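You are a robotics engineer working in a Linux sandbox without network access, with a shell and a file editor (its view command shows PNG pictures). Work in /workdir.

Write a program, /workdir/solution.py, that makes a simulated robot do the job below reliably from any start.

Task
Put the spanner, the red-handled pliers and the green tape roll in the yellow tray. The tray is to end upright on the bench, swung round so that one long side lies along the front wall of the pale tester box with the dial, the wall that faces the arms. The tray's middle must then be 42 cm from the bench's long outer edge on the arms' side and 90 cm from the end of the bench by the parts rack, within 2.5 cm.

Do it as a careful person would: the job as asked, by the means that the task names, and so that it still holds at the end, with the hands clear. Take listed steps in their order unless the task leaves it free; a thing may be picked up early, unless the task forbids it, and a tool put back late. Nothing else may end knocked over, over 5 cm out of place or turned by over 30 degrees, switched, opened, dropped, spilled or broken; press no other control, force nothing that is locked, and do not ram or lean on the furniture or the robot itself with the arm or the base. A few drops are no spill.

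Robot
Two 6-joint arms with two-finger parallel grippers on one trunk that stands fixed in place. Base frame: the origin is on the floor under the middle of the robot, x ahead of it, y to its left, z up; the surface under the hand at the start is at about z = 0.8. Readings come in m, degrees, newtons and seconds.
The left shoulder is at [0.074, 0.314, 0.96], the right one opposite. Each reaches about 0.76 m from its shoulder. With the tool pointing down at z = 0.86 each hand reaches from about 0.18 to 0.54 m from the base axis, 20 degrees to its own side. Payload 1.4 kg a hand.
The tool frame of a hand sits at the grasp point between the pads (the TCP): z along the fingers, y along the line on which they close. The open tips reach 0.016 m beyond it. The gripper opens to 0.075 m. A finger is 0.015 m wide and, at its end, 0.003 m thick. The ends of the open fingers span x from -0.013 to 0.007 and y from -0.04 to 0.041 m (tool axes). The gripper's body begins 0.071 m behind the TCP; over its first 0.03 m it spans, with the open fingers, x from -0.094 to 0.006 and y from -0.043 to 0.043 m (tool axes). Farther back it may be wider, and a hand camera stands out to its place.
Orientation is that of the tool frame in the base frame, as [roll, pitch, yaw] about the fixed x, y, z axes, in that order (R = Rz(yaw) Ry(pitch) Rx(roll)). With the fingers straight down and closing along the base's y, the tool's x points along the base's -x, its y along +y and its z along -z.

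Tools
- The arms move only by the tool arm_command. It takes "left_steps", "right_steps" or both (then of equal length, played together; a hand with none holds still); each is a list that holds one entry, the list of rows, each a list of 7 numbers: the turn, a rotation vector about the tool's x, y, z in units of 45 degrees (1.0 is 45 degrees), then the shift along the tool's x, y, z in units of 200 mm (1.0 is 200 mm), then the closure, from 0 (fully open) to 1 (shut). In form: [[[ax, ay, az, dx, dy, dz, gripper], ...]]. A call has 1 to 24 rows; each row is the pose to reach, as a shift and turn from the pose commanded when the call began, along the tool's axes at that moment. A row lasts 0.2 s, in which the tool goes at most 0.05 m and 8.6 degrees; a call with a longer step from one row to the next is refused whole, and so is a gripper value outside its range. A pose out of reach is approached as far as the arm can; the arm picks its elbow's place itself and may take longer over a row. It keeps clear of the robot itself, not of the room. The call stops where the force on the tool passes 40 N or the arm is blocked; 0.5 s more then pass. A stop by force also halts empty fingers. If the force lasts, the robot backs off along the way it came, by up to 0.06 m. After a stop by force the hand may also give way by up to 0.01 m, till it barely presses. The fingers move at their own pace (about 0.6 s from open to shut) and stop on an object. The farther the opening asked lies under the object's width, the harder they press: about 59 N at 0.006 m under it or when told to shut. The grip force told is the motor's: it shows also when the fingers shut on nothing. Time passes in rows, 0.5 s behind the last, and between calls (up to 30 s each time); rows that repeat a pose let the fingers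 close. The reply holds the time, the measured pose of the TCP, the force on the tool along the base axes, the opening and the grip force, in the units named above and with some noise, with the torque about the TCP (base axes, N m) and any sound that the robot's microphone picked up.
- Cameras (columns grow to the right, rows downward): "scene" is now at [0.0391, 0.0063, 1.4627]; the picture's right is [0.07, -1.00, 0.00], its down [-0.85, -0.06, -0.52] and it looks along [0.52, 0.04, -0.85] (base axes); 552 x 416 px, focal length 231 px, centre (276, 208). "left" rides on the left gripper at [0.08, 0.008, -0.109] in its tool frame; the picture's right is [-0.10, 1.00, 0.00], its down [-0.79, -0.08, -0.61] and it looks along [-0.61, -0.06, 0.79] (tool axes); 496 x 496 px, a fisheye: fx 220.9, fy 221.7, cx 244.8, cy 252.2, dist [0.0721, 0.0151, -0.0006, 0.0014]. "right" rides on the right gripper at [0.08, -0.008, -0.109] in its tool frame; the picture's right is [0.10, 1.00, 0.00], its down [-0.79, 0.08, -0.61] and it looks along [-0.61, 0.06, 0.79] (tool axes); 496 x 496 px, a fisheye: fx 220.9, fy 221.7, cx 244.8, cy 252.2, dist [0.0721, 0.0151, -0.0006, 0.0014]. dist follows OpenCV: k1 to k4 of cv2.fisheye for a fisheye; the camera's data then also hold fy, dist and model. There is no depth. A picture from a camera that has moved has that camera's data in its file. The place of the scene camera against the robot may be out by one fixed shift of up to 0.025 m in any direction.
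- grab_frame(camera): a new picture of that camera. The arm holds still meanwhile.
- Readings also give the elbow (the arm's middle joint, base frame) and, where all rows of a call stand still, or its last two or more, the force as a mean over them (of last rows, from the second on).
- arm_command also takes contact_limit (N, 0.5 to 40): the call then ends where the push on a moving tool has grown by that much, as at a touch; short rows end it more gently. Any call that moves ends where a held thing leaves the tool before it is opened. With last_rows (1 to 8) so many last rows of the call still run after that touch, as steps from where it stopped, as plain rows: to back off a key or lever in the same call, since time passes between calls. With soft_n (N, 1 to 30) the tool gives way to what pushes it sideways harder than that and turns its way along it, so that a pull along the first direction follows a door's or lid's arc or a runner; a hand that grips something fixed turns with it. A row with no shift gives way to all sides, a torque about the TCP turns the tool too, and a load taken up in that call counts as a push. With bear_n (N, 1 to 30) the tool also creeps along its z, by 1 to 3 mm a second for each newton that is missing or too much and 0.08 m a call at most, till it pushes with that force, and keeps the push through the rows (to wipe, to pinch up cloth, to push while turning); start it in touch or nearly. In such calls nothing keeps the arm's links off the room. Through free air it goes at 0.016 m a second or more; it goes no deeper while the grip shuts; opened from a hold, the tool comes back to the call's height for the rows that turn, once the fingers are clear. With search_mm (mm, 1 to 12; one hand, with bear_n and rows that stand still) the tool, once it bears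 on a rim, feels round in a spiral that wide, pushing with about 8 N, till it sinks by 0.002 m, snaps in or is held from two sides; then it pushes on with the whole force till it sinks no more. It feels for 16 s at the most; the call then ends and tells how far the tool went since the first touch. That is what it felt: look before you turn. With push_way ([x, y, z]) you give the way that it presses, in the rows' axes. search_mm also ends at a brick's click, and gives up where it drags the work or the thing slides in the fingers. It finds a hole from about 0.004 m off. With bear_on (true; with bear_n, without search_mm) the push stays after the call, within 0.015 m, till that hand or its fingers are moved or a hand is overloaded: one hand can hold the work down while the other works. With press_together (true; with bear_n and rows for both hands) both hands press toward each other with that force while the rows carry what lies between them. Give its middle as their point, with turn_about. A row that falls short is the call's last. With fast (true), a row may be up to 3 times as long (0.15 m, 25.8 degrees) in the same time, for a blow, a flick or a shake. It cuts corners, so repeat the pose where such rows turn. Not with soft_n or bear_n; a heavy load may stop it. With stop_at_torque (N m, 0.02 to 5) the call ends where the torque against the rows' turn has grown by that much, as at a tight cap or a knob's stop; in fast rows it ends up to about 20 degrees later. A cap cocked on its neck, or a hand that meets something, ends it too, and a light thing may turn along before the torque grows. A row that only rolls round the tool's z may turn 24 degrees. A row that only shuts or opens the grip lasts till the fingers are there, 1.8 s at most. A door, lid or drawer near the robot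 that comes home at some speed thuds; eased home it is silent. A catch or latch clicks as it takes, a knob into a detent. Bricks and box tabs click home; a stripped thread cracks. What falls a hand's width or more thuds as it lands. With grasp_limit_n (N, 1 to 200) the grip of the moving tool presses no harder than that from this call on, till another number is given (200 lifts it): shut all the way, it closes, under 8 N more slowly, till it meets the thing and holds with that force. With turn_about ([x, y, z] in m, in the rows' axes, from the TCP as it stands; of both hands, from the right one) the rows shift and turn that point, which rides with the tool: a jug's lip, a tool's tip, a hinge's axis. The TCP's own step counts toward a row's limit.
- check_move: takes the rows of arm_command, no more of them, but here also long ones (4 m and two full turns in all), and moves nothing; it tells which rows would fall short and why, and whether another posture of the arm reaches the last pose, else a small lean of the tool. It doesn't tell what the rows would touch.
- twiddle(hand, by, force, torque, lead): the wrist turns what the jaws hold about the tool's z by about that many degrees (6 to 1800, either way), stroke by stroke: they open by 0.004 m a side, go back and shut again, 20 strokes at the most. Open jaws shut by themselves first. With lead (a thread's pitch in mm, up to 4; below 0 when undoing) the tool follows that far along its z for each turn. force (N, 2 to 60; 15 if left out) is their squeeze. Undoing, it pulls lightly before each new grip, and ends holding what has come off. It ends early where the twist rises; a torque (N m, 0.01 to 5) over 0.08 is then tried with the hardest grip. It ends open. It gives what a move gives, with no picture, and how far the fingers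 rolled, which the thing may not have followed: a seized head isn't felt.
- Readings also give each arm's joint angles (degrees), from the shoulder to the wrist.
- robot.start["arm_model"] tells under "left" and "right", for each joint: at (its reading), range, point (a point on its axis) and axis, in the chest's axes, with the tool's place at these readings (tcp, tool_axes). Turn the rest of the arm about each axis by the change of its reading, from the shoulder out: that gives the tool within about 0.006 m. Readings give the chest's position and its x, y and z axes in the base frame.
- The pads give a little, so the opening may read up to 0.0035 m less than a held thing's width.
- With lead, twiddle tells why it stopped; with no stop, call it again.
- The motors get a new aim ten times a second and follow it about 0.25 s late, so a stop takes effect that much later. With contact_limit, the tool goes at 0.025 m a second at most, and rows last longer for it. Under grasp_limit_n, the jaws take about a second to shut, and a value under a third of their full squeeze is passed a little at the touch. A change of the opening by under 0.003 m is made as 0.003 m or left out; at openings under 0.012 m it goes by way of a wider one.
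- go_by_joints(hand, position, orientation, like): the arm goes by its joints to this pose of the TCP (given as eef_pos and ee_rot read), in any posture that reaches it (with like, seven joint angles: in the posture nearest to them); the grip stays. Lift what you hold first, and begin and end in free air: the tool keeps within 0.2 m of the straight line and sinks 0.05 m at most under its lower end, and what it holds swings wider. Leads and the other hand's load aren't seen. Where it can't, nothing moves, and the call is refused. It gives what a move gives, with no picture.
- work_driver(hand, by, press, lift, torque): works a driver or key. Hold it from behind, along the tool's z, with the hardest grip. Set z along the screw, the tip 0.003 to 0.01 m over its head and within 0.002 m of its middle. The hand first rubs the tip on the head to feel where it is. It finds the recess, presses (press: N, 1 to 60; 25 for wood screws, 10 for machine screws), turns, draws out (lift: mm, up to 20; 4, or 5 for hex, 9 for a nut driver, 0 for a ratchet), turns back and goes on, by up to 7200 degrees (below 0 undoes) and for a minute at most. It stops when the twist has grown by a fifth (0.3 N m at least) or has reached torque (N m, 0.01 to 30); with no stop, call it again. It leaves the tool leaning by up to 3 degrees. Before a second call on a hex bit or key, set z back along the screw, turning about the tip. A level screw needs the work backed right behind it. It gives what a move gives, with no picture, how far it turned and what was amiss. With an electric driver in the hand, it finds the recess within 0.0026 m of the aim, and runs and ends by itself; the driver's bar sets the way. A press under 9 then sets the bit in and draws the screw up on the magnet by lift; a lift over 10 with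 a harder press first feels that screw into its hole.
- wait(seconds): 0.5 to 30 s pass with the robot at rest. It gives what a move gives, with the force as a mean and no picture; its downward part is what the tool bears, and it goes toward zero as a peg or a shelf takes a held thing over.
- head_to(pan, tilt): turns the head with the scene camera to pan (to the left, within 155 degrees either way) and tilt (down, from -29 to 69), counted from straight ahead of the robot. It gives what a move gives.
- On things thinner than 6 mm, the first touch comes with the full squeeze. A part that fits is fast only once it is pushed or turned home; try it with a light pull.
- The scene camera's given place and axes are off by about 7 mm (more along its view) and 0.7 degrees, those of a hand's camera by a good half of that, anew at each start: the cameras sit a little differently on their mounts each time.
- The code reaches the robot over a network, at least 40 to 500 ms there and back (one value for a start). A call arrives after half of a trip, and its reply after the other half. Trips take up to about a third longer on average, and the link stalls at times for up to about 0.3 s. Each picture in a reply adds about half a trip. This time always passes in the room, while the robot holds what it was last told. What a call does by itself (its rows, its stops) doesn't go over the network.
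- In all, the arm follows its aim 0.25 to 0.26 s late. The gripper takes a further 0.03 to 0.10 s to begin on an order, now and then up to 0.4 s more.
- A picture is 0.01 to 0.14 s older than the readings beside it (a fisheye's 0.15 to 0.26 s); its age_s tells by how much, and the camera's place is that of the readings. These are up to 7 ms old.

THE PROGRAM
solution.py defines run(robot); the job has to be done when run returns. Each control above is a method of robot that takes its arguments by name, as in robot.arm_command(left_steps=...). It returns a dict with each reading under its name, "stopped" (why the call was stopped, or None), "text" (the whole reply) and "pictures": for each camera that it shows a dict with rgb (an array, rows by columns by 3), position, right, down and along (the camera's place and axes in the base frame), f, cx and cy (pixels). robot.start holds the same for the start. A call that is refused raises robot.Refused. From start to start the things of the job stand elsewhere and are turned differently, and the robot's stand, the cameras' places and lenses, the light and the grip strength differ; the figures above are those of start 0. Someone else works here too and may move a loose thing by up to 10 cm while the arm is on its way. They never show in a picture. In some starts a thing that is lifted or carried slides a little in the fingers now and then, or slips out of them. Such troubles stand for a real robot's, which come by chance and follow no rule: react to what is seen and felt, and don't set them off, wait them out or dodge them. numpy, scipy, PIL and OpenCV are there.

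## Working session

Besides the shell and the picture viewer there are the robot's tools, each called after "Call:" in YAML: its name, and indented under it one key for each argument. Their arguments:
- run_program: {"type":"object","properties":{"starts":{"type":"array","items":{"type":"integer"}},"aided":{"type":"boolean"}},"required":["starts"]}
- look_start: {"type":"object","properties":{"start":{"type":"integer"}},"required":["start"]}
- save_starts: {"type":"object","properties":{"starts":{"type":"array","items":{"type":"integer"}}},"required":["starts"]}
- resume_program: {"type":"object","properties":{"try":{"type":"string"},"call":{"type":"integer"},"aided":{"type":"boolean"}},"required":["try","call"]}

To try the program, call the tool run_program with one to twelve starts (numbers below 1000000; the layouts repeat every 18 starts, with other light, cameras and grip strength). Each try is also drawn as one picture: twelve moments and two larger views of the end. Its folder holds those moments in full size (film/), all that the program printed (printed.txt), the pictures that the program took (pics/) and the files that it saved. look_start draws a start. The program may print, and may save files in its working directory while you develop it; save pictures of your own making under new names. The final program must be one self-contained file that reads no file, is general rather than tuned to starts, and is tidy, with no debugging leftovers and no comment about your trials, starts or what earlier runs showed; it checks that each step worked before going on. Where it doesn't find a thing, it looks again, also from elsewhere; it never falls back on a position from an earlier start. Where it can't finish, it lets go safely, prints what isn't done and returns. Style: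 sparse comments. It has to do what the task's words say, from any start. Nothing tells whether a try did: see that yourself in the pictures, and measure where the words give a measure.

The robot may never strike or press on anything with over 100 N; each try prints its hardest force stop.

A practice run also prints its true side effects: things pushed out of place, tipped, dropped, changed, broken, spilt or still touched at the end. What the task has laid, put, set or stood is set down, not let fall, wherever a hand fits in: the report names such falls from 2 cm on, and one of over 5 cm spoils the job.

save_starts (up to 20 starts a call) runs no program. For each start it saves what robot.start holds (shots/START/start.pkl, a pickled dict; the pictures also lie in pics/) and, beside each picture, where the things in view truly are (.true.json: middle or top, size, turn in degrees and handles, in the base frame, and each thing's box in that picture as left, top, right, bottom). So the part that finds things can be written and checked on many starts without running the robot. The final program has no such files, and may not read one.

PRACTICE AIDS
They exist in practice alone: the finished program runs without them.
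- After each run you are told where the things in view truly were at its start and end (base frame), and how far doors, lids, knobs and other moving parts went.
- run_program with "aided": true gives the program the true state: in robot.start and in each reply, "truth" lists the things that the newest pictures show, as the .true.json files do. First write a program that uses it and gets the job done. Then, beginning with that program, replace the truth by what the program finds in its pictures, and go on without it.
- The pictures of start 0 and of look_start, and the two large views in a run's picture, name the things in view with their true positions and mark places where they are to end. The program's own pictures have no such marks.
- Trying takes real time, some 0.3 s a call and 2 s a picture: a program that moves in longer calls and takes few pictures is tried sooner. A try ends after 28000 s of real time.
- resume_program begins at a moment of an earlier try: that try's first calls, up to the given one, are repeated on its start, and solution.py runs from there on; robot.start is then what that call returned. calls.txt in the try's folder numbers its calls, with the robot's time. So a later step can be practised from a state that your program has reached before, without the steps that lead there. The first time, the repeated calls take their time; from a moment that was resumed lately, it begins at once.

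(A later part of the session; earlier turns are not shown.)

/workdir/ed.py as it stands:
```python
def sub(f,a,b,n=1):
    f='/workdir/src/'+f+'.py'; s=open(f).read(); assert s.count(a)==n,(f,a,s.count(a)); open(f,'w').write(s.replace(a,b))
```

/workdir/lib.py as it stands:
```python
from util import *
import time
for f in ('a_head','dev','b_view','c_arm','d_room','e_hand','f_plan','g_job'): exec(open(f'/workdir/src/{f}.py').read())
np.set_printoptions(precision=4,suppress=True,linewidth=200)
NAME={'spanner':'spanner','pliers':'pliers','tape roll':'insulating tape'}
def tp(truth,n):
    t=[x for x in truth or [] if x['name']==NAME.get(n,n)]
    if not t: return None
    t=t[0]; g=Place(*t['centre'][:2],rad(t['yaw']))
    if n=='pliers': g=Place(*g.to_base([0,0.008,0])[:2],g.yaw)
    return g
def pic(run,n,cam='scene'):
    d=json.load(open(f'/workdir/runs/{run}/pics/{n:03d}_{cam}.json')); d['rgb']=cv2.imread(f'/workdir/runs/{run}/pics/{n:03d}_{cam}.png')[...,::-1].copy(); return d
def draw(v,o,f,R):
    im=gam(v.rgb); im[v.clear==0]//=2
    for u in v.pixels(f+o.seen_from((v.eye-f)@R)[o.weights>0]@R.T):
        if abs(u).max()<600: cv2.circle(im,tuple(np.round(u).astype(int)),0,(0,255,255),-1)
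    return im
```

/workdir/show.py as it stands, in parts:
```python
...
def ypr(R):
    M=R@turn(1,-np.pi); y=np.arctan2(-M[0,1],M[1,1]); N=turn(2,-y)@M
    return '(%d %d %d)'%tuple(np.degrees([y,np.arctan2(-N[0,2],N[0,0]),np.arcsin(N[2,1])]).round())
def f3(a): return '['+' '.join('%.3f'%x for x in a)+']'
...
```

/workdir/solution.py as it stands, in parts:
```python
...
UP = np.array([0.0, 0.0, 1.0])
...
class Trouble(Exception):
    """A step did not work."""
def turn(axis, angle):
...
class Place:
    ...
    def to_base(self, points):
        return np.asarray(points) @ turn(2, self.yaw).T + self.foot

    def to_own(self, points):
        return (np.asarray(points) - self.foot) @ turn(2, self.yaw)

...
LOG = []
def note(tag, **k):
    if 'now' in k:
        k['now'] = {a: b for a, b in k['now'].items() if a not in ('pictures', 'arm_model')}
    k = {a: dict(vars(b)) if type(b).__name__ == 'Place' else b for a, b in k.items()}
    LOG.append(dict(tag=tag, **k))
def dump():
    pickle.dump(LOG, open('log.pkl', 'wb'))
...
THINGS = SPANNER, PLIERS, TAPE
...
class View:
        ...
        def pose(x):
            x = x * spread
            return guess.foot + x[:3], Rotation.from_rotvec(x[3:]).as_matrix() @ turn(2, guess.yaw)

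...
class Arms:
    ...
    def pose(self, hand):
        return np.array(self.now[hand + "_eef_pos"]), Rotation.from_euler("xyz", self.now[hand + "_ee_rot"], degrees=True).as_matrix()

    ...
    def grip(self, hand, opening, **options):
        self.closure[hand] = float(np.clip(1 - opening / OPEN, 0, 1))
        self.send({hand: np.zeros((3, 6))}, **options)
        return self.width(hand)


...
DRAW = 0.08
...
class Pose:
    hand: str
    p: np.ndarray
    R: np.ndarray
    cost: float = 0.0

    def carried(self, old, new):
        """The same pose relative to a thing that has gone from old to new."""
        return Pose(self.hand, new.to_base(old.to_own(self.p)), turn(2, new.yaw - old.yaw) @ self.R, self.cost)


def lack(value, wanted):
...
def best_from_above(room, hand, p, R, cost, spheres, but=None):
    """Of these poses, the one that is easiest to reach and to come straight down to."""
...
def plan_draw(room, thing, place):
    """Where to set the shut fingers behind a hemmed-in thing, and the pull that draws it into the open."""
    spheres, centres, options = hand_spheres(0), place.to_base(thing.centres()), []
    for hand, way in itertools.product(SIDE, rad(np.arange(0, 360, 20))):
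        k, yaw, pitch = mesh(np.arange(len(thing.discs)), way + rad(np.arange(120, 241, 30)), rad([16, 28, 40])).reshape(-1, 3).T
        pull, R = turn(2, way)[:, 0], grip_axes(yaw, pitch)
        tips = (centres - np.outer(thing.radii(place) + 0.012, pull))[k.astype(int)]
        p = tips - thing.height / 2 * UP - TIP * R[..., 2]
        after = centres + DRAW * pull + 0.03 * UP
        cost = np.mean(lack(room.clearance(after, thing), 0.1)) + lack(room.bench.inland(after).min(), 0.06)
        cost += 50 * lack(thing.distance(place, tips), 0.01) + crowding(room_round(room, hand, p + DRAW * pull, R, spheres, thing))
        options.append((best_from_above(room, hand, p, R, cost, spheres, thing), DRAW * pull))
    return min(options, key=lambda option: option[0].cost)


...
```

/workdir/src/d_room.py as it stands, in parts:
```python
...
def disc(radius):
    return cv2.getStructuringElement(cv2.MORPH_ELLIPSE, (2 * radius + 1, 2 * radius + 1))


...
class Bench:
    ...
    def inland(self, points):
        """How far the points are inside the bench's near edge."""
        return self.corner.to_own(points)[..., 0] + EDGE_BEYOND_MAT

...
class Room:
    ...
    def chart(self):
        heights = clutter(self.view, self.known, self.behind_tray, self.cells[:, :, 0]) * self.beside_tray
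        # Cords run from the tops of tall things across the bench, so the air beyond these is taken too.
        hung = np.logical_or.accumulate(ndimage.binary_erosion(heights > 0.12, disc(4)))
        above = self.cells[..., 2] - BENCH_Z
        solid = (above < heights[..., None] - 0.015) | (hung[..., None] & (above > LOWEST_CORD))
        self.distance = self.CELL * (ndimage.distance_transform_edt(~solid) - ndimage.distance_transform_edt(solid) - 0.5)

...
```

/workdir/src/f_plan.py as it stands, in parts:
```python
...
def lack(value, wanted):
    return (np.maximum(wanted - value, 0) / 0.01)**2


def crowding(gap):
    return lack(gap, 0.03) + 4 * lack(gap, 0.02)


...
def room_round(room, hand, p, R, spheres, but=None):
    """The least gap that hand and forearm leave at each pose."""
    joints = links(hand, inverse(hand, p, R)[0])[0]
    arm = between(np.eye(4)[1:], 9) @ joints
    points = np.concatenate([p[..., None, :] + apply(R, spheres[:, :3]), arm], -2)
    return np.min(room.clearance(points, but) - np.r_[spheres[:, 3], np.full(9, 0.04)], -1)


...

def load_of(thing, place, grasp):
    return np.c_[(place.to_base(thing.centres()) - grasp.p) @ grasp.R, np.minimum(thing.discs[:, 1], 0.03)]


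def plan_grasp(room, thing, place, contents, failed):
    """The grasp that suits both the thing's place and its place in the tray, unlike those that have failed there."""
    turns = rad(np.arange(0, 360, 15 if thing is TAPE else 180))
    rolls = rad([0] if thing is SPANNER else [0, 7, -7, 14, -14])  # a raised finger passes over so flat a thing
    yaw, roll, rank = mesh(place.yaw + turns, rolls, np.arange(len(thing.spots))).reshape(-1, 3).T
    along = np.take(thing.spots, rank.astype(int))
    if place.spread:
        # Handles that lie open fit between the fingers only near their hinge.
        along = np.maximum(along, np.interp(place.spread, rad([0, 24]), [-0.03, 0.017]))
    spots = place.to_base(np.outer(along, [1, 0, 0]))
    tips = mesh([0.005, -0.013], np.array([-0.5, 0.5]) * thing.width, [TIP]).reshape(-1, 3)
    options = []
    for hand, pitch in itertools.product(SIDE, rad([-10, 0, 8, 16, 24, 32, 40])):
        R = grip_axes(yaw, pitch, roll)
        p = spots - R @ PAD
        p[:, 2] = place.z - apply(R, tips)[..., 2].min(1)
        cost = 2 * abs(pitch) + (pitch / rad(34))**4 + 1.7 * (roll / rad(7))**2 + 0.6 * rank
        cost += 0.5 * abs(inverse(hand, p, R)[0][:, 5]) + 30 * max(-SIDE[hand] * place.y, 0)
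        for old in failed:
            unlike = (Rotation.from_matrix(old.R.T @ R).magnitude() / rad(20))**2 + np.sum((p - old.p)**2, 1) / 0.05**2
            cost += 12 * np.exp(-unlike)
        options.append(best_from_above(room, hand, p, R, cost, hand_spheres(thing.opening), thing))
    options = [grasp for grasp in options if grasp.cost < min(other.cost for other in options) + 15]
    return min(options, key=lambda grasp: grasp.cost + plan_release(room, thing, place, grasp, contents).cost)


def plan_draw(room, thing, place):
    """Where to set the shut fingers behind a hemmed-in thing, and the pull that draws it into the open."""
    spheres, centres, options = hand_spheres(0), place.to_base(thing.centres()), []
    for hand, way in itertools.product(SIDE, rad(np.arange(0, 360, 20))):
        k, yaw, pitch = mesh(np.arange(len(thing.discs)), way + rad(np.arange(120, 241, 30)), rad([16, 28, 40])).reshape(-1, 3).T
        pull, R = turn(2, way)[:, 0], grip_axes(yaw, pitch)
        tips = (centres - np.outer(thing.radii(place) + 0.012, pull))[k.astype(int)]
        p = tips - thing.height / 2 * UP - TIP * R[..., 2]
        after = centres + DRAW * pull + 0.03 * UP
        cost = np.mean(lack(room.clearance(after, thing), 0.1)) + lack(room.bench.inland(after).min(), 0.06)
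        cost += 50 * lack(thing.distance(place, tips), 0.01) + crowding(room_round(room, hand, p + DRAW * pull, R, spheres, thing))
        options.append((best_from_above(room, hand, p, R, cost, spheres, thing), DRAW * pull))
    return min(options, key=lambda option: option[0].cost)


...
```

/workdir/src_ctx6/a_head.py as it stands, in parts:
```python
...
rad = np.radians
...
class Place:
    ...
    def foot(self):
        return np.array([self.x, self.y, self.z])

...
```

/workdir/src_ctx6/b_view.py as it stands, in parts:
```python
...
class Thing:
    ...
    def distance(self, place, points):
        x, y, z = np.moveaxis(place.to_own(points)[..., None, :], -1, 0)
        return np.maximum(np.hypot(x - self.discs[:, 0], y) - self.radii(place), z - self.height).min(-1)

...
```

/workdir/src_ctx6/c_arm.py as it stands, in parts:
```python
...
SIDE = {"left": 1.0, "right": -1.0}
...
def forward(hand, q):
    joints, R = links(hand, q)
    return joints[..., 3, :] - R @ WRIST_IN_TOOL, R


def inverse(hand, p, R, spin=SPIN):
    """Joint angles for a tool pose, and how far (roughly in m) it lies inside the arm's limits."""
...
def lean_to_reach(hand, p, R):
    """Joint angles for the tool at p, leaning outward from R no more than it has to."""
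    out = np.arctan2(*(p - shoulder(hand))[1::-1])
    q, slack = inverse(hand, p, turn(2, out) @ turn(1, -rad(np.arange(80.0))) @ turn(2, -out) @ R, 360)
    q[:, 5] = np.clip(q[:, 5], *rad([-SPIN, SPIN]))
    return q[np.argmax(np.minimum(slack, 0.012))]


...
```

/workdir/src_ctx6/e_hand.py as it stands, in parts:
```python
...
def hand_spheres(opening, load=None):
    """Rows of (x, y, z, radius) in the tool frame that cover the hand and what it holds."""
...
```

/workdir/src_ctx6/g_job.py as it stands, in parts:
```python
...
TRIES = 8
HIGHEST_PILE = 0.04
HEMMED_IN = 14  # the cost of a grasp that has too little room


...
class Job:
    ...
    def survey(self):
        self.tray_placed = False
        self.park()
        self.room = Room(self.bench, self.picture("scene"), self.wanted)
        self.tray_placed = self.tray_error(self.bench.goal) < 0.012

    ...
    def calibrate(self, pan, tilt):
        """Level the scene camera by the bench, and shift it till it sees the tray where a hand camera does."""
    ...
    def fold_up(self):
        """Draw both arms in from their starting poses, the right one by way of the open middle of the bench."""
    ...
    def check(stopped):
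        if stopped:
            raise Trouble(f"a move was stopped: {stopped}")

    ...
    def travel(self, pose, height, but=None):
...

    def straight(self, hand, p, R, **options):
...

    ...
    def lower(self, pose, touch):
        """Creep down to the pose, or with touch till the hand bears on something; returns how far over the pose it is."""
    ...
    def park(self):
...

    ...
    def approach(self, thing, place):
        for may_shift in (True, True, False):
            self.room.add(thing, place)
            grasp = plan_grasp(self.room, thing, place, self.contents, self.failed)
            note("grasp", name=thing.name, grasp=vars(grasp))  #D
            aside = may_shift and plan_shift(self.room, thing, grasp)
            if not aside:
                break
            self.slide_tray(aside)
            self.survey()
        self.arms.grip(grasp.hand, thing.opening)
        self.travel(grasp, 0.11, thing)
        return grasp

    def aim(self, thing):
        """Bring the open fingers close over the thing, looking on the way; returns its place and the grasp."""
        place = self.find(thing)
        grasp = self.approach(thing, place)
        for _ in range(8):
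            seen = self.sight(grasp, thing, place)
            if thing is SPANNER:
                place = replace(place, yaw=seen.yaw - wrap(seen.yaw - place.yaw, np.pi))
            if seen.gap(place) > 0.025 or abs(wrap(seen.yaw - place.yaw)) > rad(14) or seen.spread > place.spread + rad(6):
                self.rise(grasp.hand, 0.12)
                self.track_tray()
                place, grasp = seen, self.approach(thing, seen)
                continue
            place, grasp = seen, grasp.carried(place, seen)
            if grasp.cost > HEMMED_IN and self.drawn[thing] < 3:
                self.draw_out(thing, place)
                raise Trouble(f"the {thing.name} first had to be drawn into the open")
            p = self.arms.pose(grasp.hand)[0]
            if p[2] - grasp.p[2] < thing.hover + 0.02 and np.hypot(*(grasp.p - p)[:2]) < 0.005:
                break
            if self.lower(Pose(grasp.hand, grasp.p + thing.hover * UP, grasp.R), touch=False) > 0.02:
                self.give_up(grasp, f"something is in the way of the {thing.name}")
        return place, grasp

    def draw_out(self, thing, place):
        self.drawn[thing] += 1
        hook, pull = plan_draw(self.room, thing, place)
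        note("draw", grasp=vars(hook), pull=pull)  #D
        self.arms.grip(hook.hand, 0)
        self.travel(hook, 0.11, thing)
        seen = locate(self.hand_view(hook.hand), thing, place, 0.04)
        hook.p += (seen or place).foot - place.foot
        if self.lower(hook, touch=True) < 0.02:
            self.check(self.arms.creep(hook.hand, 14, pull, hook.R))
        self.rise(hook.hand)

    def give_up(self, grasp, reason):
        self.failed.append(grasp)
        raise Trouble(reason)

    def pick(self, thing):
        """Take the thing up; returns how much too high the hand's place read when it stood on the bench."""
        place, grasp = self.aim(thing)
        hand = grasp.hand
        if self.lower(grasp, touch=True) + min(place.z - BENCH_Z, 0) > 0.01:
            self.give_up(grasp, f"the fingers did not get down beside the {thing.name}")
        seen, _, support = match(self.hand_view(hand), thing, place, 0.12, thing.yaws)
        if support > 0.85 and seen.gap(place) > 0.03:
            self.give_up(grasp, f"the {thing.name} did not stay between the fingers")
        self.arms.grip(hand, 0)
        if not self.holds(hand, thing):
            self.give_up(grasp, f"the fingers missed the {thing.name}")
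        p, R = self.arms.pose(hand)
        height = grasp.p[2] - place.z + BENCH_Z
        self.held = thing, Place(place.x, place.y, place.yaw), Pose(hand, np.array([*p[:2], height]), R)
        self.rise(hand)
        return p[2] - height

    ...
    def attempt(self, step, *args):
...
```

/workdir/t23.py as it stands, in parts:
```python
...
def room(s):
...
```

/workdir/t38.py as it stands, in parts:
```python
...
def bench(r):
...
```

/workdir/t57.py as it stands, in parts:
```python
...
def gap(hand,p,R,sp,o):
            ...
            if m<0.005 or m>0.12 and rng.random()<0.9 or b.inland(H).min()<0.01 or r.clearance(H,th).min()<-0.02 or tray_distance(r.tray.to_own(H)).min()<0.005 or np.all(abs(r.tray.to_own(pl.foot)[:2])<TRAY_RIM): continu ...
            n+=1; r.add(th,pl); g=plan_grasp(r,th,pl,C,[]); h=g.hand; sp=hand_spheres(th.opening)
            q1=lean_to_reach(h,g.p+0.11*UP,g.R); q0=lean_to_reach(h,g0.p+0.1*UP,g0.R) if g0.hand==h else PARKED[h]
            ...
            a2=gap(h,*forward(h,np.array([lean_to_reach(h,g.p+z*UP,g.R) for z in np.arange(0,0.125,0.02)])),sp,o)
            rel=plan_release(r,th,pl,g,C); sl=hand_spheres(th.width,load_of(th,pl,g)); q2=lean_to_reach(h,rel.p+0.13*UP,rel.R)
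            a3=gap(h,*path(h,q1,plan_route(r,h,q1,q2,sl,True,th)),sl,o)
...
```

```bash
cd /workdir && cat src/x_rail.py && python3 show.py 030_start111 0 75 | cut -c1-170
```

```text
def run(robot):
    job = Job(robot)
    try:
        job.fold_up()
        job.calibrate(12, 52)
        job.wanted = [SPANNER]
        edge = job.bench.corner.x - EDGE_BEYOND_MAT
        targets = [(0.095, 0.42, 88), (0.06, 0.45, 65), (0.062, 0.36, 90), (0.075, 0.42, 125), None]
        fails = 0
        while targets and fails < 6:
            job.survey()
            if not job.attempt(job.pick, SPANNER):
                fails += 1
                continue
            thing, place, grasp = job.held
            t = targets.pop(0)
            if t is None:
                job.free_hands()
                break
            options = [grasp.carried(place, Place(edge + t[0], t[1], rad(t[2] + k))) for k in (0, 180)]
            pose = max(options, key=lambda o: inverse(o.hand, o.p, o.R)[1])
            note("lay", target=t, edge=edge)
            try:
                job.travel(pose, 0.11, thing)
                job.lower(pose, touch=True)
                job.let_go()
            except Trouble as e:
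                print(e)
                job.free_hands()
    finally:
        dump()
0 271s l n24 [0.117 0.448 1.075] (68 23 0) w0.0749 F[0, 0, 1]   
1 274s r n14 [0.162 -0.422 1.076] (-50 23 0) w0.0749 F[1, 1, 0]   
2 shot#0 scene
3 tray [0.513 0.005 0.806] 114 s0.96 q1.00
4 tray [0.515 0.006 0.808] 115 s0.96 q1.00
5 shot#1 scene
6 tray [0.515 0.006 0.800] 115 s0.97 q1.00
7 scene tape roll [0.356 -0.300] 0 s0.87
8 scene pliers [0.370 0.238] -12 s0.92
9 scene spanner [0.394 -0.052] 88 s0.33
10 310s l n24 [0.303 0.143 1.097] (-33 23 0) w0.0749 F[-2, 2, -4]   
11 312s l n10 [0.482 0.031 1.006] (-32 25 0) w0.0749 F[2, -2, 1]   
12 shot#2 left
13 320s l n24 [0.208 0.366 1.071] (24 23 0) w0.0749 F[2, -2, 0]   
14 322s l n10 [0.117 0.451 1.072] (70 23 0) w0.0749 F[2, -1, 0]   
15 shot#3 scene
16 tray [0.515 0.006 0.800] -65 s0.97 q1.00
17 tray [0.524 0.016 0.805] -65 s0.87 q0.92
18 contents seen=1.0 area=[0.000 0.000 0.000]
19 align shift=[0.005 0.011 0.004] raw=[0.009 0.009 0.005]
20 shot#4 scene
21 tray [0.520 0.017 0.800] 115 s0.97 q1.00
22 scene tape roll [0.360 -0.288] 0 s0.88
23 scene pliers [0.376 0.248] -12 s0.91
25 349s l n18 [0.366 0.274 0.999] (-5 0 0) w0.0749 F[-7, 2, -4]   
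26 shot#5 left
27 sight#5 spanner [0.403 0.237 0.792] -13 s0.23 q0.25 e0.03
28 sight#5 spanner [0.361 0.144 0.809] 89 s0.37 q0.34 e0.26
29 356s l n9 [0.376 0.477 1.000] (29 4 0) w0.0749 F[3, 1, 1]   
30 shot#6 left
31 sight#6 spanner [0.422 0.473 0.804] 13 s0.12 q0.00 e0.03
32 sight#6 spanner [0.608 0.438 0.798] -114 s0.49 q0.62 e0.26
33 GRASP left [0.589 0.396 0.818] (-114 -10 0) c46.3
34 shift now_cost=0.0 best_cost=0.1 then=0.0 best=[0.516 0.008 -1.052 0.800 0.000]
35 362s l n3 [0.376 0.478 1.000] (29 4 0) w0.0449 F[-3, -2, -1]   
36 368s l n24 [0.507 0.420 0.968] (-96 -9 5) w0.0449 F[-11, -1, -4]   
37 370s l n7 [0.589 0.400 0.934] (-113 -12 3) w0.0449 F[3, 0, 2]   
38 shot#7 left
39 sight#7 spanner [0.606 0.433 0.802] -113 s0.82 q0.91 e0.03
40 DRAW left [0.600 0.356 0.802] (40 40 0) c14.8
41 374s l n3 [0.588 0.400 0.932] (-113 -11 3) w0.0000 F[-8, 0, -2]   
42 379s l n24 [0.510 0.374 0.948] (3 24 21) w0.0000 F[9, 1, 1]   
43 382s l n12 [0.589 0.349 0.923] (39 40 0) w0.0000 F[-10, 1, -2]   
44 shot#8 left
45 sight#8 spanner [0.614 0.440 0.789] -113 s0.64 q0.64 e0.03
46 sight#8 spanner [0.614 0.439 0.789] -113 s0.64 q0.64 e0.04
47 388s l n14 [0.603 0.354 0.886] (40 41 0) w0.0000 F[0, -2, 2] B  
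48 392s l n14 [0.601 0.357 0.843] (40 40 0) w0.0000 F[0, -1, 1] B  
49 395s l n13 [0.600 0.357 0.819] (40 40 0) w0.0000 F[-1, -1, 6] B  
50 397s l n5 [0.601 0.357 0.819] (40 40 0) w0.0000 F[-1, -1, 6] B  
51 400s l n14 [0.583 0.366 0.817] (37 49 -10) w0.0000 F[7, -4, 5] B  
52 402s l n9 [0.551 0.378 0.875] (40 38 1) w0.0000 F[-2, 0, -2]   
53 404s l n6 [0.582 0.369 0.953] (40 39 0) w0.0000 F[-7, 0, -1]   
54 trouble text=the spanner first had to be drawn into the open
55 406s l n3 [0.582 0.370 0.953] (40 39 0) w0.0300 F[0, 2, -1]   
56 412s l n21 [0.118 0.449 1.078] (70 24 1) w0.0300 F[2, -1, 1]   
57 shot#9 scene
58 tray [0.520 0.017 0.800] 115 s0.97 q1.00
59 scene tape roll [0.360 -0.288] 0 s0.88
60 scene pliers [0.376 0.248] -12 s0.91
61 scene spanner [0.578 0.436] -132 s0.35
62 440s l n24 [0.303 0.146 1.096] (-31 24 0) w0.0300 F[-4, 2, -4]   
63 443s l n10 [0.483 0.034 1.006] (-31 25 -1) w0.0300 F[-6, 3, -2]   
64 shot#10 left
65 tray [0.525 0.016 0.803] -65 s0.82 q0.85
66 contents seen=1.0 area=[0.000 0.000 0.000]
67 447s l n11 [0.372 0.272 0.992] (-5 0 0) w0.0300 F[7, -1, 2]   
68 shot#11 left
69 sight#11 spanner [0.404 0.238 0.794] -11 s0.21 q0.23 e0.03
70 sight#11 spanner [0.573 0.438 0.814] -135 s0.79 q0.80 e0.26
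71 GRASP left [0.535 0.399 0.816] (45 32 0) c8.2
72 shift now_cost=0.0 best_cost=0.1 then=0.0 best=[0.516 0.008 -1.052 0.800 0.000]
73 455s l n3 [0.372 0.272 0.991] (-5 0 0) w0.0449 F[0, -1, 1]   
74 458s l n13 [0.532 0.397 0.933] (45 32 0) w0.0449 F[3, 0, 1]   
```

```bash
cd /workdir && python3 - <<'E'
from ed import sub
sub('f_plan','''    cost: float = 0.0

    def carried(self, old, new):
        """The same pose relative to a thing that has gone from old to new."""
        return Pose(self.hand, new.to_base(old.to_own(self.p)), turn(2, new.yaw - old.yaw) @ self.R, self.cost)
''','''    cost: float = 0.0
    pull: tuple = ()  # given where the shut fingers are to draw a thing along, not to take it

    def carried(self, old, new):
        """The same pose relative to a thing that has gone from old to new."""
        return replace(self, p=new.to_base(old.to_own(self.p)), R=turn(2, new.yaw - old.yaw) @ self.R)
''')
sub('f_plan','''    """Where to set the shut fingers behind a hemmed-in thing, and the pull that draws it into the open."""''',
'''    """Where to set the shut fingers behind a hemmed-in thing, to draw it into the open."""''')
sub('f_plan','''        options.append((best_from_above(room, hand, p, R, cost, spheres, thing), DRAW * pull))
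    return min(options, key=lambda option: option[0].cost)
''','''        options.append(replace(best_from_above(room, hand, p, R, cost, spheres, thing), pull=tuple(DRAW * pull)))
    return min(options, key=lambda hook: hook.cost)
''')
sub('g_job','''        self.arms.grip(grasp.hand, thing.opening)
        self.travel(grasp, 0.11, thing)
''','''        if grasp.cost > HEMMED_IN and self.drawn[thing] < 3:
            grasp = plan_draw(self.room, thing, place)
            note("draw", grasp=vars(grasp))  #D
        self.arms.grip(grasp.hand, 0 if grasp.pull else thing.opening)
        self.travel(grasp, 0.11, thing)
''')
sub('g_job','''            if grasp.cost > HEMMED_IN and self.drawn[thing] < 3:
                self.draw_out(thing, place)
                raise Trouble(f"the {thing.name} first had to be drawn into the open")
            p = self.arms.pose(grasp.hand)[0]
            if p[2] - grasp.p[2] < thing.hover + 0.02 and np.hypot(*(grasp.p - p)[:2]) < 0.005:
''','''            p = self.arms.pose(grasp.hand)[0]
            if grasp.pull or (p[2] - grasp.p[2] < thing.hover + 0.02 and np.hypot(*(grasp.p - p)[:2]) < 0.005):
''')
s=open('src/g_job.py').read()
old=s[s.index('    def draw_out'):s.index('    def give_up')]
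sub('g_job',old,'''    def draw_out(self, thing, hook):
        self.drawn[thing] += 1
        if self.lower(hook, touch=True) < 0.02:
            p, R = self.arms.pose(hook.hand)
            self.check(self.straight(hook.hand, p + hook.pull + SKIM * UP, R, step=0.008))
        raise Trouble(f"the {thing.name} first had to be drawn into the open")

''')
sub('g_job','''        hand = grasp.hand
        if self.lower(grasp, touch=True) + min''','''        hand = grasp.hand
        if grasp.pull:
            self.draw_out(thing, grasp)
        if self.lower(grasp, touch=True) + min''')
sub('g_job','HIGHEST_PILE = 0.04\n','HIGHEST_PILE = 0.04\nSKIM = 0.002  # how far the fingers ease off the bench while they draw\n')
sub('g_job','"""Bring the open fingers close over the thing, looking on the way; returns its place and the grasp."""','"""Bring the fingers close over the thing, looking on the way; returns its place and the grasp."""')
E
cat > src/x_draw.py <<'E'


def run(robot):
    global HEMMED_IN, SKIM
    job = Job(robot)
    HEMMED_IN = -1
    def where(thing):
        t = [x for x in robot.grab_frame(camera="scene")["truth"] if x["name"] == {"tape roll": "insulating tape"}.get(thing.name, thing.name)]
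        return (t[0]["centre"], t[0]["yaw"]) if t else None
    try:
        job.fold_up()
        job.calibrate(12, 52)
        for thing in THINGS:
            for SKIM in (0.0, 0.004):
                job.survey()
                a = where(thing)
                job.attempt(job.pick, thing)
                job.park()
                hook = [e for e in LOG if e["tag"] == "draw"][-1]["grasp"]
                print(thing.name, SKIM, a, where(thing), np.round(hook["pull"], 3))
    finally:
        dump()
E
python3 build.py && cp solution.py v/dev_solution.py && cat src/x_draw.py >> solution.py
```

```text
1322 lines
```

Call:
run_program:
  starts: [123,131]
  aided: true

```text
start 123: the program ran to its end; ended at 474 s after 114 calls; force stops 0; side effects: none; picture: runs/033_start123/film.png
truly, at the start (base frame, m): spanner middle [0.389, 0.394, 0.804], turned -7.0 degrees; parts tray middle [0.52, 0.02, 0.845], turned -65.0 degrees; pliers middle [0.506, 0.307, 0.808], turned -1.0 degrees; insulating tape middle [0.396, -0.28, 0.809], turned 57.0 degrees; bench end top [0.87, 0.27, 0.8], turned -90.0 degrees; long bolt middle [0.418, -0.347, 0.893], turned -86.0 degrees; tub at the bench end middle [0.59, -0.22, 0.821], turned -90.0 degrees; finished motor middle [0.375, -0.397, 0.875], turned -86.0 degrees; pump cord middle [0.525, -0.402, 1.021]; long bolt middle [0.325, -0.354, 0.893], turned -86.0 degrees; motor cover middle [0.375, -0.397, 0.996], turned -86.0 degrees; long bolt middle [0.623, 0.297, 0.898], turned -90.0 degrees; long bolt middle [0.623, 0.203, 0.898], turned -90.0 degrees; finished motor middle [0.373, -0.528, 0.875], turned -82.0 degrees; waiting motor middle [0.67, 0.25, 0.875], turned -90.0 degrees; motor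 cover middle [0.373, -0.528, 0.996], turned -82.0 degrees
truly, at the end (base frame, m): spanner middle [0.417, 0.441, 0.804], turned -47.0 degrees; parts tray middle [0.52, 0.02, 0.845], turned -65.0 degrees; pliers middle [0.443, 0.259, 0.808], turned -14.0 degrees; insulating tape middle [0.351, -0.262, 0.809], turned 40.0 degrees; motor cover middle [0.375, -0.397, 0.996], turned -86.0 degrees; long bolt middle [0.32, -0.488, 0.893], turned -82.0 degrees; long bolt middle [0.332, -0.447, 0.893], turned -86.0 degrees; long bolt middle [0.325, -0.354, 0.893], turned -86.0 degrees; motor cover middle [0.373, -0.528, 0.996], turned -82.0 degrees; long bolt middle [0.333, -0.581, 0.893], turned -82.0 degrees; long bolt middle [0.321, -0.604, 0.893], turned -93.0 degrees; finished motor middle [0.375, -0.397, 0.875], turned -86.0 degrees; long bolt middle [0.413, -0.475, 0.893], turned -82.0 degrees; finished motor middle [0.373, -0.528, 0.875], turned -82.0 degrees; long bolt middle [0.418, -0.347, 0.893], turned -86.0 degrees; motor cover middle [0.365, -0.653, 0.996], turned -93.0 degrees
Setback: the spanner first had to be drawn into the open.
spanner 0.0 ([0.389, 0.394, 0.804], -7.0) ([0.405, 0.416, 0.804], -25.0) [0.04  0.069 0.   ]
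Setback: the spanner first had to be drawn into the open.
spanner 0.004 ([0.405, 0.416, 0.804], -25.0) ([0.417, 0.441, 0.804], -47.0) [0.014 0.079 0.   ]
Setback: the pliers first had to be drawn into the open.
pliers 0.0 ([0.506, 0.307, 0.808], -1.0) ([0.443, 0.259, 0.808], -14.0) [-0.061 -0.051  0.   ]
Setback: the hand camera does not show the pliers.
pliers 0.004 ([0.443, 0.259, 0.808], -14.0) ([0.443, 0.259, 0.808], -14.0) [-0.061  0.051  0.   ]
Setback: the tape roll first had to be drawn into the open.
tape roll 0.0 ([0.396, -0.28, 0.809], 57.0) ([0.313, -0.239, 0.809], 57.0) [-0.061  0.051  0.   ]
Setback: the tape roll first had to be drawn into the open.
tape roll 0.004 ([0.313, -0.239, 0.809], 57.0) ([0.351, -0.262, 0.809], 40.0) [0.08 0.   0.  ]

start 131: the program ran to its end; ended at 512 s after 116 calls; force stops 0; side effects: none; picture: runs/033_start131/film.png
truly, at the start (base frame, m): spanner middle [0.472, 0.439, 0.804], turned -129.0 degrees; parts tray middle [0.52, 0.02, 0.845], turned -65.0 degrees; pliers middle [0.466, 0.249, 0.808], turned -2.0 degrees; insulating tape middle [0.407, -0.224, 0.809], turned -56.0 degrees; bench end top [0.87, 0.27, 0.8], turned -90.0 degrees; long bolt middle [0.418, -0.347, 0.893], turned -86.0 degrees; tub at the bench end middle [0.59, -0.22, 0.821], turned -90.0 degrees; finished motor middle [0.375, -0.397, 0.875], turned -86.0 degrees; pump cord middle [0.525, -0.402, 1.021]; long bolt middle [0.325, -0.354, 0.893], turned -86.0 degrees; motor cover middle [0.375, -0.397, 0.996], turned -86.0 degrees; pump cord middle [0.554, -0.567, 0.987]; screw tub middle [0.611, -0.558, 0.817], turned -90.0 degrees; waiting motor's plug middle [0.782, -0.19, 0.812], turned -91.0 degrees;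 motor cover middle [0.67, 0.58, 0.854], turned -90.0 degrees; cord hank middle [0.626, -0.417, 1.262], turned -90.0 degrees
truly, at the end (base frame, m): spanner middle [0.459, 0.486, 0.804], turned -127.0 degrees; parts tray middle [0.52, 0.02, 0.845], turned -65.0 degrees; pliers middle [0.4, 0.255, 0.808], turned -7.0 degrees; insulating tape middle [0.36, -0.08, 0.809], turned -52.0 degrees; motor cover middle [0.375, -0.397, 0.996], turned -86.0 degrees; long bolt middle [0.32, -0.488, 0.893], turned -82.0 degrees; long bolt middle [0.332, -0.447, 0.893], turned -86.0 degrees; long bolt middle [0.325, -0.354, 0.893], turned -86.0 degrees; motor cover middle [0.373, -0.528, 0.996], turned -82.0 degrees; long bolt middle [0.333, -0.581, 0.893], turned -82.0 degrees; long bolt middle [0.321, -0.604, 0.893], turned -93.0 degrees; finished motor middle [0.375, -0.397, 0.875], turned -86.0 degrees; long bolt middle [0.413, -0.475, 0.893], turned -82.0 degrees; finished motor middle [0.373, -0.528, 0.875], turned -82.0 degrees; motor cover middle [0.365, -0.653, 0.996], turned -93.0 degrees; long bolt middle [0.418, -0.347, 0.893], turned -86.0 degrees
Setback: the spanner first had to be drawn into the open.
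spanner 0.0 ([0.472, 0.439, 0.804], -129.0) ([0.453, 0.444, 0.804], -114.0) [-0.04   0.069  0.   ]
Setback: the spanner first had to be drawn into the open.
spanner 0.004 ([0.453, 0.444, 0.804], -114.0) ([0.459, 0.486, 0.804], -127.0) [-0.014  0.079  0.   ]
Setback: the pliers first had to be drawn into the open.
pliers 0.0 ([0.466, 0.249, 0.808], -2.0) ([0.448, 0.305, 0.808], -22.0) [-0.04   0.069  0.   ]
Setback: the pliers first had to be drawn into the open.
pliers 0.004 ([0.448, 0.305, 0.808], -22.0) ([0.4, 0.255, 0.808], -7.0) [-0.061 -0.051  0.   ]
Setback: the tape roll first had to be drawn into the open.
tape roll 0.0 ([0.407, -0.224, 0.809], -56.0) ([0.365, -0.163, 0.809], -51.0) [-0.04   0.069  0.   ]
Setback: the tape roll first had to be drawn into the open.
tape roll 0.004 ([0.365, -0.163, 0.809], -51.0) ([0.36, -0.08, 0.809], -52.0) [-0.014  0.079  0.   ]
```

```bash
cd /workdir && cp v/dev_solution.py solution.py && for r in 033_start123 033_start131; do python3 show.py $r 0 999 | grep -A14 '^[0-9]* DRAW' | grep -v 'shot#\|^--' | awk '/DRAW|sight/{print; next} /B  *$/{b=$0; next} {if(b){print b; print; b=""}}' | cut -c1-120; done
```

```text
27 DRAW left [0.300 0.382 0.815] (-60 16 0) c0.0
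32 sight#5 spanner [0.391 0.402 0.800] -4 s0.89 q0.95 e0.03 true [0.389 0.394] -7
37 117s l n4 [0.303 0.388 0.818] (-55 16 0) w0.0000 F[1, 0, 6] B  
38 120s l n14 [0.314 0.418 0.816] (-55 20 -10) w0.0000 F[-5, -8, 6]   
52 DRAW left [0.333 0.425 0.815] (-40 16 0) c0.0
57 sight#7 spanner [0.409 0.423 0.797] -23 s0.84 q0.93 e0.03 true [0.405 0.416] -25
61 186s l n4 [0.335 0.430 0.818] (-35 16 0) w0.0000 F[-1, -2, 7] B  
62 189s l n14 [0.339 0.481 0.818] (-35 17 -6) w0.0000 F[-3, -7, 4]   
74 DRAW left [0.527 0.334 0.815] (-20 16 0) c3.0
78 sight#9 pliers [0.511 0.314 0.802] 1 s0.95 q0.98 e0.03 true [0.506 0.315] -1
82 247s l n4 [0.533 0.337 0.818] (-18 16 0) w0.0000 F[2, 1, 5] B  
83 250s l n14 [0.496 0.299 0.819] (-17 20 4) w0.0000 F[9, 2, 0]   
96 DRAW left [0.528 0.235 0.812] (-70 40 0) c3.2
101 sight#11 pliers [0.442 0.270 0.813] -16 s0.43 q0.38 e0.03 true [0.445 0.267] -14
102 sight#11 pliers [0.442 0.270 0.813] -16 s0.43 q0.38 e0.14 true [0.445 0.267] -14
114 DRAW right [0.421 -0.300 0.812] (-70 40 0) c4.1
119 sight#13 tape roll [0.394 -0.277 0.796] 2 s0.99 q1.00 e0.03 true [0.396 -0.280] 57
124 375s r n4 [0.430 -0.296 0.813] (-70 41 1) w0.0000 F[-1, 0, 6] B  
125 379s r n14 [0.376 -0.249 0.813] (-70 43 2) w0.0000 F[3, -2, 5]   
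139 DRAW left [0.272 -0.231 0.812] (-120 40 0) c0.0
144 sight#15 tape roll [0.307 -0.245 0.811] -9 s0.98 q1.00 e0.03 true [0.313 -0.239] 57
151 454s l n4 [0.267 -0.237 0.784] (-120 40 0) w0.0000 F[0, 0, 2] B  
152 457s l n14 [0.286 -0.239 0.798] (-124 47 -2) w0.0000 F[-11, 5, 6]   
27 DRAW left [0.523 0.469 0.814] (0 28 0) c0.0
31 sight#5 spanner [0.480 0.450 0.806] -132 s0.86 q0.76 e0.03 true [0.472 0.439] -129
35 116s l n4 [0.533 0.484 0.824] (-5 28 0) w0.0000 F[1, 0, 5] B  
36 120s l n14 [0.510 0.537 0.825] (-7 32 -2) w0.0000 F[0, -4, 2]   
49 DRAW left [0.421 0.346 0.812] (-20 40 0) c0.0
53 sight#7 spanner [0.459 0.448 0.817] -116 s0.82 q0.80 e0.03 true [0.453 0.444] -114
58 187s l n4 [0.421 0.361 0.823] (-24 40 0) w0.0000 F[-3, 0, 7] B  
59 191s l n14 [0.407 0.432 0.823] (-24 41 -1) w0.0000 F[-2, -4, 1]   
72 DRAW left [0.447 0.222 0.812] (-60 40 0) c0.0
77 sight#9 pliers [0.474 0.253 0.810] -4 s0.94 q0.80 e0.03 true [0.466 0.257] -2
81 258s l n4 [0.458 0.228 0.821] (-64 41 0) w0.0000 F[-1, 1, 4] B  
82 261s l n14 [0.428 0.286 0.822] (-66 44 1) w0.0000 F[4, -2, 2]   
96 DRAW left [0.444 0.341 0.815] (-20 16 0) c0.9
100 sight#11 pliers [0.458 0.311 0.806] -24 s0.97 q1.00 e0.03 true [0.451 0.312] -22
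105 336s l n4 [0.459 0.349 0.819] (-24 16 0) w0.0000 F[1, 0, 6] B  
106 340s l n14 [0.419 0.310 0.820] (-23 19 4) w0.0000 F[6, 3, 1]   
119 DRAW right [0.428 -0.263 0.814] (-60 28 0) c0.0
124 sight#13 tape roll [0.408 -0.224 0.800] -14 s0.99 q1.00 e0.03 true [0.407 -0.224] -56
128 410s r n4 [0.429 -0.256 0.815] (-60 29 1) w0.0000 F[0, -1, 5] B  
129 414s r n14 [0.400 -0.197 0.814] (-61 33 1) w0.0000 F[3, -3, 2]   
143 DRAW left [0.367 -0.206 0.812] (-50 40 0) c0.0
148 sight#15 tape roll [0.363 -0.179 0.811] 4 s0.98 q1.00 e0.03 true [0.365 -0.163] -51
152 490s l n4 [0.365 -0.215 0.827] (-50 41 0) w0.0000 F[0, 1, 5] B  
153 494s l n14 [0.352 -0.151 0.827] (-50 43 -1) w0.0000 F[2, -5, 1]   
```

```bash
cd /workdir && python3 - <<'E'
from ed import sub
sub('g_job','SKIM = 0.002','SKIM = 0.004')
sub('f_plan','''def load_of(''','''def likeness(failed, p, R):
    """A cost for being like poses that have failed."""
    return sum(12 * np.exp(-(Rotation.from_matrix(old.R.T @ R).magnitude() / rad(20))**2 - np.sum((p - old.p)**2, 1) / 0.05**2)
               for old in failed)


def load_of(''')
sub('f_plan','''        cost += 0.5 * abs(inverse(hand, p, R)[0][:, 5]) + 30 * max(-SIDE[hand] * place.y, 0)
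        for old in failed:
            unlike = (Rotation.from_matrix(old.R.T @ R).magnitude() / rad(20))**2 + np.sum((p - old.p)**2, 1) / 0.05**2
            cost += 12 * np.exp(-unlike)
''','''        cost += 0.5 * abs(inverse(hand, p, R)[0][:, 5]) + 30 * max(-SIDE[hand] * place.y, 0) + likeness(failed, p, R)
''')
sub('f_plan','def plan_draw(room, thing, place):','def plan_draw(room, thing, place, failed):')
sub('f_plan','''        cost += 50 * lack(thing.distance(place, tips), 0.01) + crowding(room_round(room, hand, p + DRAW * pull, R, spheres, thing))
''','''        cost += 50 * lack(thing.distance(place, tips), 0.01) + 5 * lack(room.bench.inland(tips), 0.02) + 2 * pitch
        cost += crowding(room_round(room, hand, p + DRAW * pull, R, spheres, thing)) + likeness(failed, p, R)
''')
sub('g_job','plan_draw(self.room, thing, place)','plan_draw(self.room, thing, place, self.failed)')
sub('d_room','''        # Cords run from the tops of tall things across the bench, so the air beyond these is taken too.
        hung = np.logical_or.accumulate(ndimage.binary_erosion(heights > 0.12, disc(4)))
''','''        # Tall things have thin bolts round them, and cords that run from their tops across the bench.
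        tall = heights * (heights > 0.12)
        heights = np.maximum(heights, ndimage.grey_dilation(tall, footprint=disc(1)))
        hung = np.logical_or.accumulate(ndimage.binary_erosion(tall, disc(4)))
''')
s=open('t57.py').read()
s=s.replace("g=plan_grasp(r,th,pl,C,[]); h=g.hand; sp=hand_spheres(th.opening)","""g=plan_grasp(r,th,pl,C,[]); c0=g.cost
            if c0>HEMMED_IN: g=plan_draw(r,th,pl,[])
            h=g.hand; sp=hand_spheres(0 if g.pull else th.opening)""")
s=s.replace("            rel=plan_release","""            if g.pull:
                a3=gap(h,*forward(h,np.array([lean_to_reach(h,g.p+z*np.array(g.pull),g.R) for z in np.linspace(0,1,5)])),sp,o)
                print(run,th.name,f3(pl.foot[:2]-o),'%.0f'%np.degrees(pl.yaw),'room %.3f'%m,h,ypr(g.R),'c%.1f DRAW c%.1f'%(c0,g.cost),f3(g.pull[:2]),'in %.3f %s'%a1,'down %.3f %s'%a2,'out %.3f %s'%a3,'<<<',flush=True); continue
            rel=plan_release""")
s=s.replace("n=0\n","n=0; print(run,th.name,'NORMAL c%.1f'%g0.cost)\n")
open('t57.py','w').write(s)
E
(timeout 575 python3 t57.py 1 032_start122 032_start123 032_start125 032_start127 032_start129 032_start121 > v/s1.txt 2>&1 &
timeout 575 python3 t57.py 2 032_start126 032_start128 032_start131 032_start132 028_start110 028_start111 > v/s2.txt 2>&1; wait); cat v/s1.txt v/s2.txt | wc -l; grep -h '<<<\|Error' v/s1.txt v/s2.txt | cut -c10- | sed 's/([^)]*map/(/g'; grep -h NORMAL v/s1.txt v/s2.txt | awk '{printf "%s %s %s; ", substr($1,10), $2, $NF}'
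```

```text
228
122 pliers [0.522 0.306] 193 room 0.010 left (13 32 0) c2.5 in 0.042 wait(0.023) down 0.042 wait(0.023) out 0.009 bolt4(0.009) <<<
122 pliers [0.423 0.168] 197 room 0.106 left (-60 40 0) c38.6 DRAW c6.8 [0.040 0.069] in 0.104 wait(0.079) down 0.239 bolt5(0.056) out 0.193 bolt5(0.080) <<<
122 tape roll [0.509 -0.178] 0 room 0.009 right (50 40 0) c20.5 DRAW c35.3 [-0.075 -0.027] in 0.051 bolt0(0.049) down 0.002 tub(-0.001) out 0.002 tub(-0.001) <<<
122 tape roll [0.472 -0.338] 0 room 0.016 right (-100 40 0) c26.2 DRAW c93.6 [-0.061 0.051] in 0.013 cord(-0.003) down -0.009 tub(-0.011) out -0.009 tub(-0.011) <<<
125 pliers [0.423 0.184] -155 room 0.107 left (-70 40 0) c15.2 DRAW c8.7 [0.014 0.079] in 0.093 wait(0.046) down 0.182 bolt5(0.035) out 0.163 wait(0.090) <<<
125 tape roll [0.509 -0.185] 0 room 0.005 right (40 40 0) c37.0 DRAW c51.1 [-0.061 -0.051] in 0.046 fin1(0.041) down 0.013 tub(0.013) out 0.013 tub(0.013) <<<
129 spanner [0.577 0.305] -110 room 0.014 left (-50 40 0) c43.0 DRAW c32.9 [-0.075 0.027] in 0.003 bolt4(0.012) down -0.005 bolt4(0.001) out -0.005 bolt4(0.001) <<<
128 tape roll [0.397 -0.283] 0 room 0.029 right (-80 40 0) c21.0 DRAW c44.7 [-0.075 0.027] in 0.026 bolt0(0.019) down 0.016 bolt0(0.009) out 0.016 bolt0(0.009) <<<
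128 tape roll [0.503 -0.295] 0 room 0.033 right (-45 40 -7) c6.7 in 0.036 bolt0(0.026) down 0.010 tub(0.026) out 0.042 bolt0(0.031) <<<
128 tape roll [0.504 -0.168] 0 room 0.017 right (30 40 0) c21.2 DRAW c31.9 [-0.080 0.000] in 0.059 bolt0(0.040) down 0.006 tub(0.001) out 0.006 tub(0.001) <<<
131 spanner [0.554 0.475] -107 room 0.018 left (20 40 0) c27.3 DRAW c3.8 [-0.061 0.051] in 0.054 open(0.033) down 0.042 open(0.021) out 0.042 open(0.021) <<<
131 spanner [0.561 0.443] -118 room 0.021 left (30 40 0) c19.0 DRAW c3.5 [-0.080 0.000] in 0.057 open(0.036) down 0.045 open(0.025) out 0.045 open(0.025) <<<
131 tape roll [0.499 -0.188] 0 room 0.014 right (40 40 0) c25.5 DRAW c37.7 [-0.061 -0.051] in 0.050 fin1(0.044) down 0.019 tub(0.024) out 0.019 tub(0.024) <<<
131 tape roll [0.487 -0.207] 0 room 0.021 right (10 40 0) c14.4 DRAW c31.5 [-0.061 -0.051] in 0.051 fin1(0.046) down 0.016 tub(0.019) out 0.016 tub(0.019) <<<
131 tape roll [0.487 -0.208] 0 room 0.021 right (10 40 0) c14.3 DRAW c31.0 [-0.061 -0.051] in 0.051 fin1(0.046) down 0.015 tub(0.018) out 0.015 tub(0.018) <<<
132 tape roll [0.492 -0.178] 0 room 0.024 right (30 40 0) c16.2 DRAW c25.0 [-0.080 0.000] in 0.052 bolt0(0.041) down 0.006 tub(0.001) out 0.006 tub(0.001) <<<
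132 tape roll [0.458 -0.319] 0 room 0.009 right (-100 40 0) c21.0 DRAW c38.1 [-0.061 0.051] in 0.027 cord(0.005) down 0.006 tub(0.003) out 0.006 tub(0.003) <<<
110 tape roll [0.509 -0.167] 0 room 0.014 right (20 40 0) c30.8 DRAW c61.4 [-0.075 -0.027] in 0.071 tub(0.018) down 0.016 tub(0.012) out 0.016 tub(0.012) <<<
111 spanner [0.578 0.376] -89 room 0.020 left (-10 40 0) c57.8 DRAW c17.5 [-0.061 0.051] in 0.019 bolt4(0.019) down 0.008 bolt4(0.008) out 0.008 bolt4(0.008) <<<
111 spanner [0.568 0.361] -93 room 0.026 left (10 40 0) c24.2 DRAW c6.0 [-0.075 0.027] in 0.031 wait(0.020) down 0.013 bolt4(0.013) out 0.013 bolt4(0.013) <<<
111 spanner [0.588 0.344] -94 room 0.005 left (-40 40 0) c77.7 DRAW c32.9 [-0.061 0.051] in 0.009 bolt4(0.011) down -0.001 bolt4(-0.000) out -0.001 bolt4(-0.000) <<<
122 spanner c0.9; 122 pliers c0.8; 122 tape c0.9; 123 spanner c0.2; 123 pliers c1.1; 123 tape c5.5; 125 spanner c0.5; 125 pliers c6.0; 125 tape c2.1; 127 spanner c0.2; 127 pliers c0.8; 127 tape c2.5; 129 spanner c0.7; 129 pliers c0.6; 129 tape c4.5; 121 spanner c0.3; 121 pliers c11.2; 121 tape c1.0; 126 spanner c0.6; 126 pliers c0.6; 126 tape c0.6; 128 spanner c0.7; 128 pliers c0.7; 128 tape c1.0; 131 spanner c0.7; 131 pliers c1.3; 131 tape c0.4; 132 spanner c0.5; 132 pliers c0.8; 132 tape c0.0; 110 spanner c0.7; 110 pliers c0.7; 110 tape c1.8; 111 spanner c0.7; 111 pliers c0.6; 111 tape c7.2; 
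```

```bash
cd /workdir && python3 - <<'E'
from ed import sub
sub('g_job','''            grasp = plan_draw(self.room, thing, place, self.failed)
''','''            grasp = min(grasp, plan_draw(self.room, thing, place, self.failed), key=lambda pose: pose.cost)
''')
s=open('t57.py').read()
s=s.replace("g=plan_draw(r,th,pl,[])","g=min(g,plan_draw(r,th,pl,[]),key=lambda g:g.cost)")
open('t57.py','w').write(s)
E
(timeout 575 python3 t57.py 3 032_start122 032_start123 032_start125 032_start127 032_start129 032_start121 > v/s1.txt 2>&1 &
timeout 575 python3 t57.py 2 032_start126 032_start128 032_start131 032_start132 028_start110 028_start111 > v/s2.txt 2>&1; wait); cat v/s1.txt v/s2.txt | wc -l; grep -h '<<<\|Error' v/s1.txt v/s2.txt | cut -c10- | sed 's/([^)]*map/(/g'
```

```text
228
122 pliers [0.505 0.219] 188 room 0.021 left (-60 40 0) c18.5 DRAW c3.0 [-0.040 0.069] in 0.104 wait(0.079) down 0.131 bolt5(0.052) out 0.131 bolt5(0.052) <<<
125 pliers [0.437 0.180] -158 room 0.092 left (-70 40 0) c28.8 DRAW c13.4 [0.014 0.079] in 0.093 wait(0.046) down 0.193 bolt5(0.032) out 0.173 wait(0.086) <<<
125 tape roll [0.472 -0.322] 0 room 0.020 right (-105 40 7) c11.4 in 0.012 bolt0(0.019) down 0.006 bolt0(0.012) out 0.012 bolt0(0.017) <<<
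127 tape roll [0.523 -0.280] 0 room 0.007 right (-20 40 0) c18.9 DRAW c14.5 [-0.075 0.027] in 0.068 bolt0(0.059) down 0.014 tub(0.010) out 0.014 tub(0.010) <<<
127 tape roll [0.431 -0.304] 0 room 0.007 right (120 -10 7) c12.7 in 0.015 fin1(0.009) down 0.015 fin1(0.009) out 0.006 bolt0(0.003) <<<
127 tape roll [0.449 -0.313] 0 room 0.008 right (15 -10 -14) c13.1 in 0.024 fin1(0.015) down 0.014 tub(0.012) out 0.007 bolt0(0.005) <<<
129 spanner [0.568 0.312] -93 room 0.034 left (-40 40 0) c30.2 DRAW c4.7 [-0.061 0.051] in 0.017 bolt4(0.026) down 0.009 bolt4(0.016) out 0.009 bolt4(0.016) <<<
129 spanner [0.577 0.411] -106 room 0.011 left (0 40 0) c14.8 DRAW c1.8 [-0.080 0.000] in 0.032 bolt4(0.040) down 0.022 bolt4(0.029) out 0.022 bolt4(0.029) <<<
121 pliers [0.543 0.349] 64 room 0.025 left (-20 40 0) c68.8 DRAW c32.5 [-0.014 0.079] in 0.063 wait(0.024) down 0.063 wait(0.024) out 0.063 wait(0.024) <<<
121 tape roll [0.463 -0.346] 0 room 0.005 right (15 -10 -14) c45.9 in -0.005 fin1(-0.005) down -0.005 fin1(-0.005) out -0.005 fin1(-0.005) <<<
128 tape roll [0.503 -0.295] 0 room 0.033 right (-45 40 -7) c6.7 in 0.036 bolt0(0.026) down 0.010 tub(0.026) out 0.042 bolt0(0.031) <<<
128 tape roll [0.504 -0.168] 0 room 0.017 right (105 24 -7) c21.2 in 0.043 bolt0(0.033) down 0.008 tub(0.004) out 0.060 tub(0.011) <<<
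131 spanner [0.554 0.475] -107 room 0.018 left (20 40 0) c27.3 DRAW c3.8 [-0.061 0.051] in 0.054 open(0.033) down 0.042 open(0.021) out 0.042 open(0.021) <<<
131 spanner [0.561 0.443] -118 room 0.021 left (30 40 0) c19.0 DRAW c3.5 [-0.080 0.000] in 0.057 open(0.036) down 0.045 open(0.025) out 0.045 open(0.025) <<<
131 tape roll [0.499 -0.188] 0 room 0.014 right (90 16 -14) c25.5 in 0.050 bolt0(0.056) down 0.003 tub(0.005) out 0.059 tub(0.014) <<<
132 tape roll [0.458 -0.319] 0 room 0.009 right (15 -10 -14) c21.0 in 0.019 fin1(0.010) down 0.008 tub(0.007) out 0.009 bolt0(-0.000) <<<
111 spanner [0.578 0.376] -89 room 0.020 left (-10 40 0) c57.8 DRAW c17.5 [-0.061 0.051] in 0.019 bolt4(0.019) down 0.008 bolt4(0.008) out 0.008 bolt4(0.008) <<<
111 spanner [0.568 0.361] -93 room 0.026 left (10 40 0) c24.2 DRAW c6.0 [-0.075 0.027] in 0.031 wait(0.020) down 0.013 bolt4(0.013) out 0.013 bolt4(0.013) <<<
111 spanner [0.588 0.344] -94 room 0.005 left (-40 40 0) c77.7 DRAW c32.9 [-0.061 0.051] in 0.009 bolt4(0.011) down -0.001 bolt4(-0.000) out -0.001 bolt4(-0.000) <<<
```

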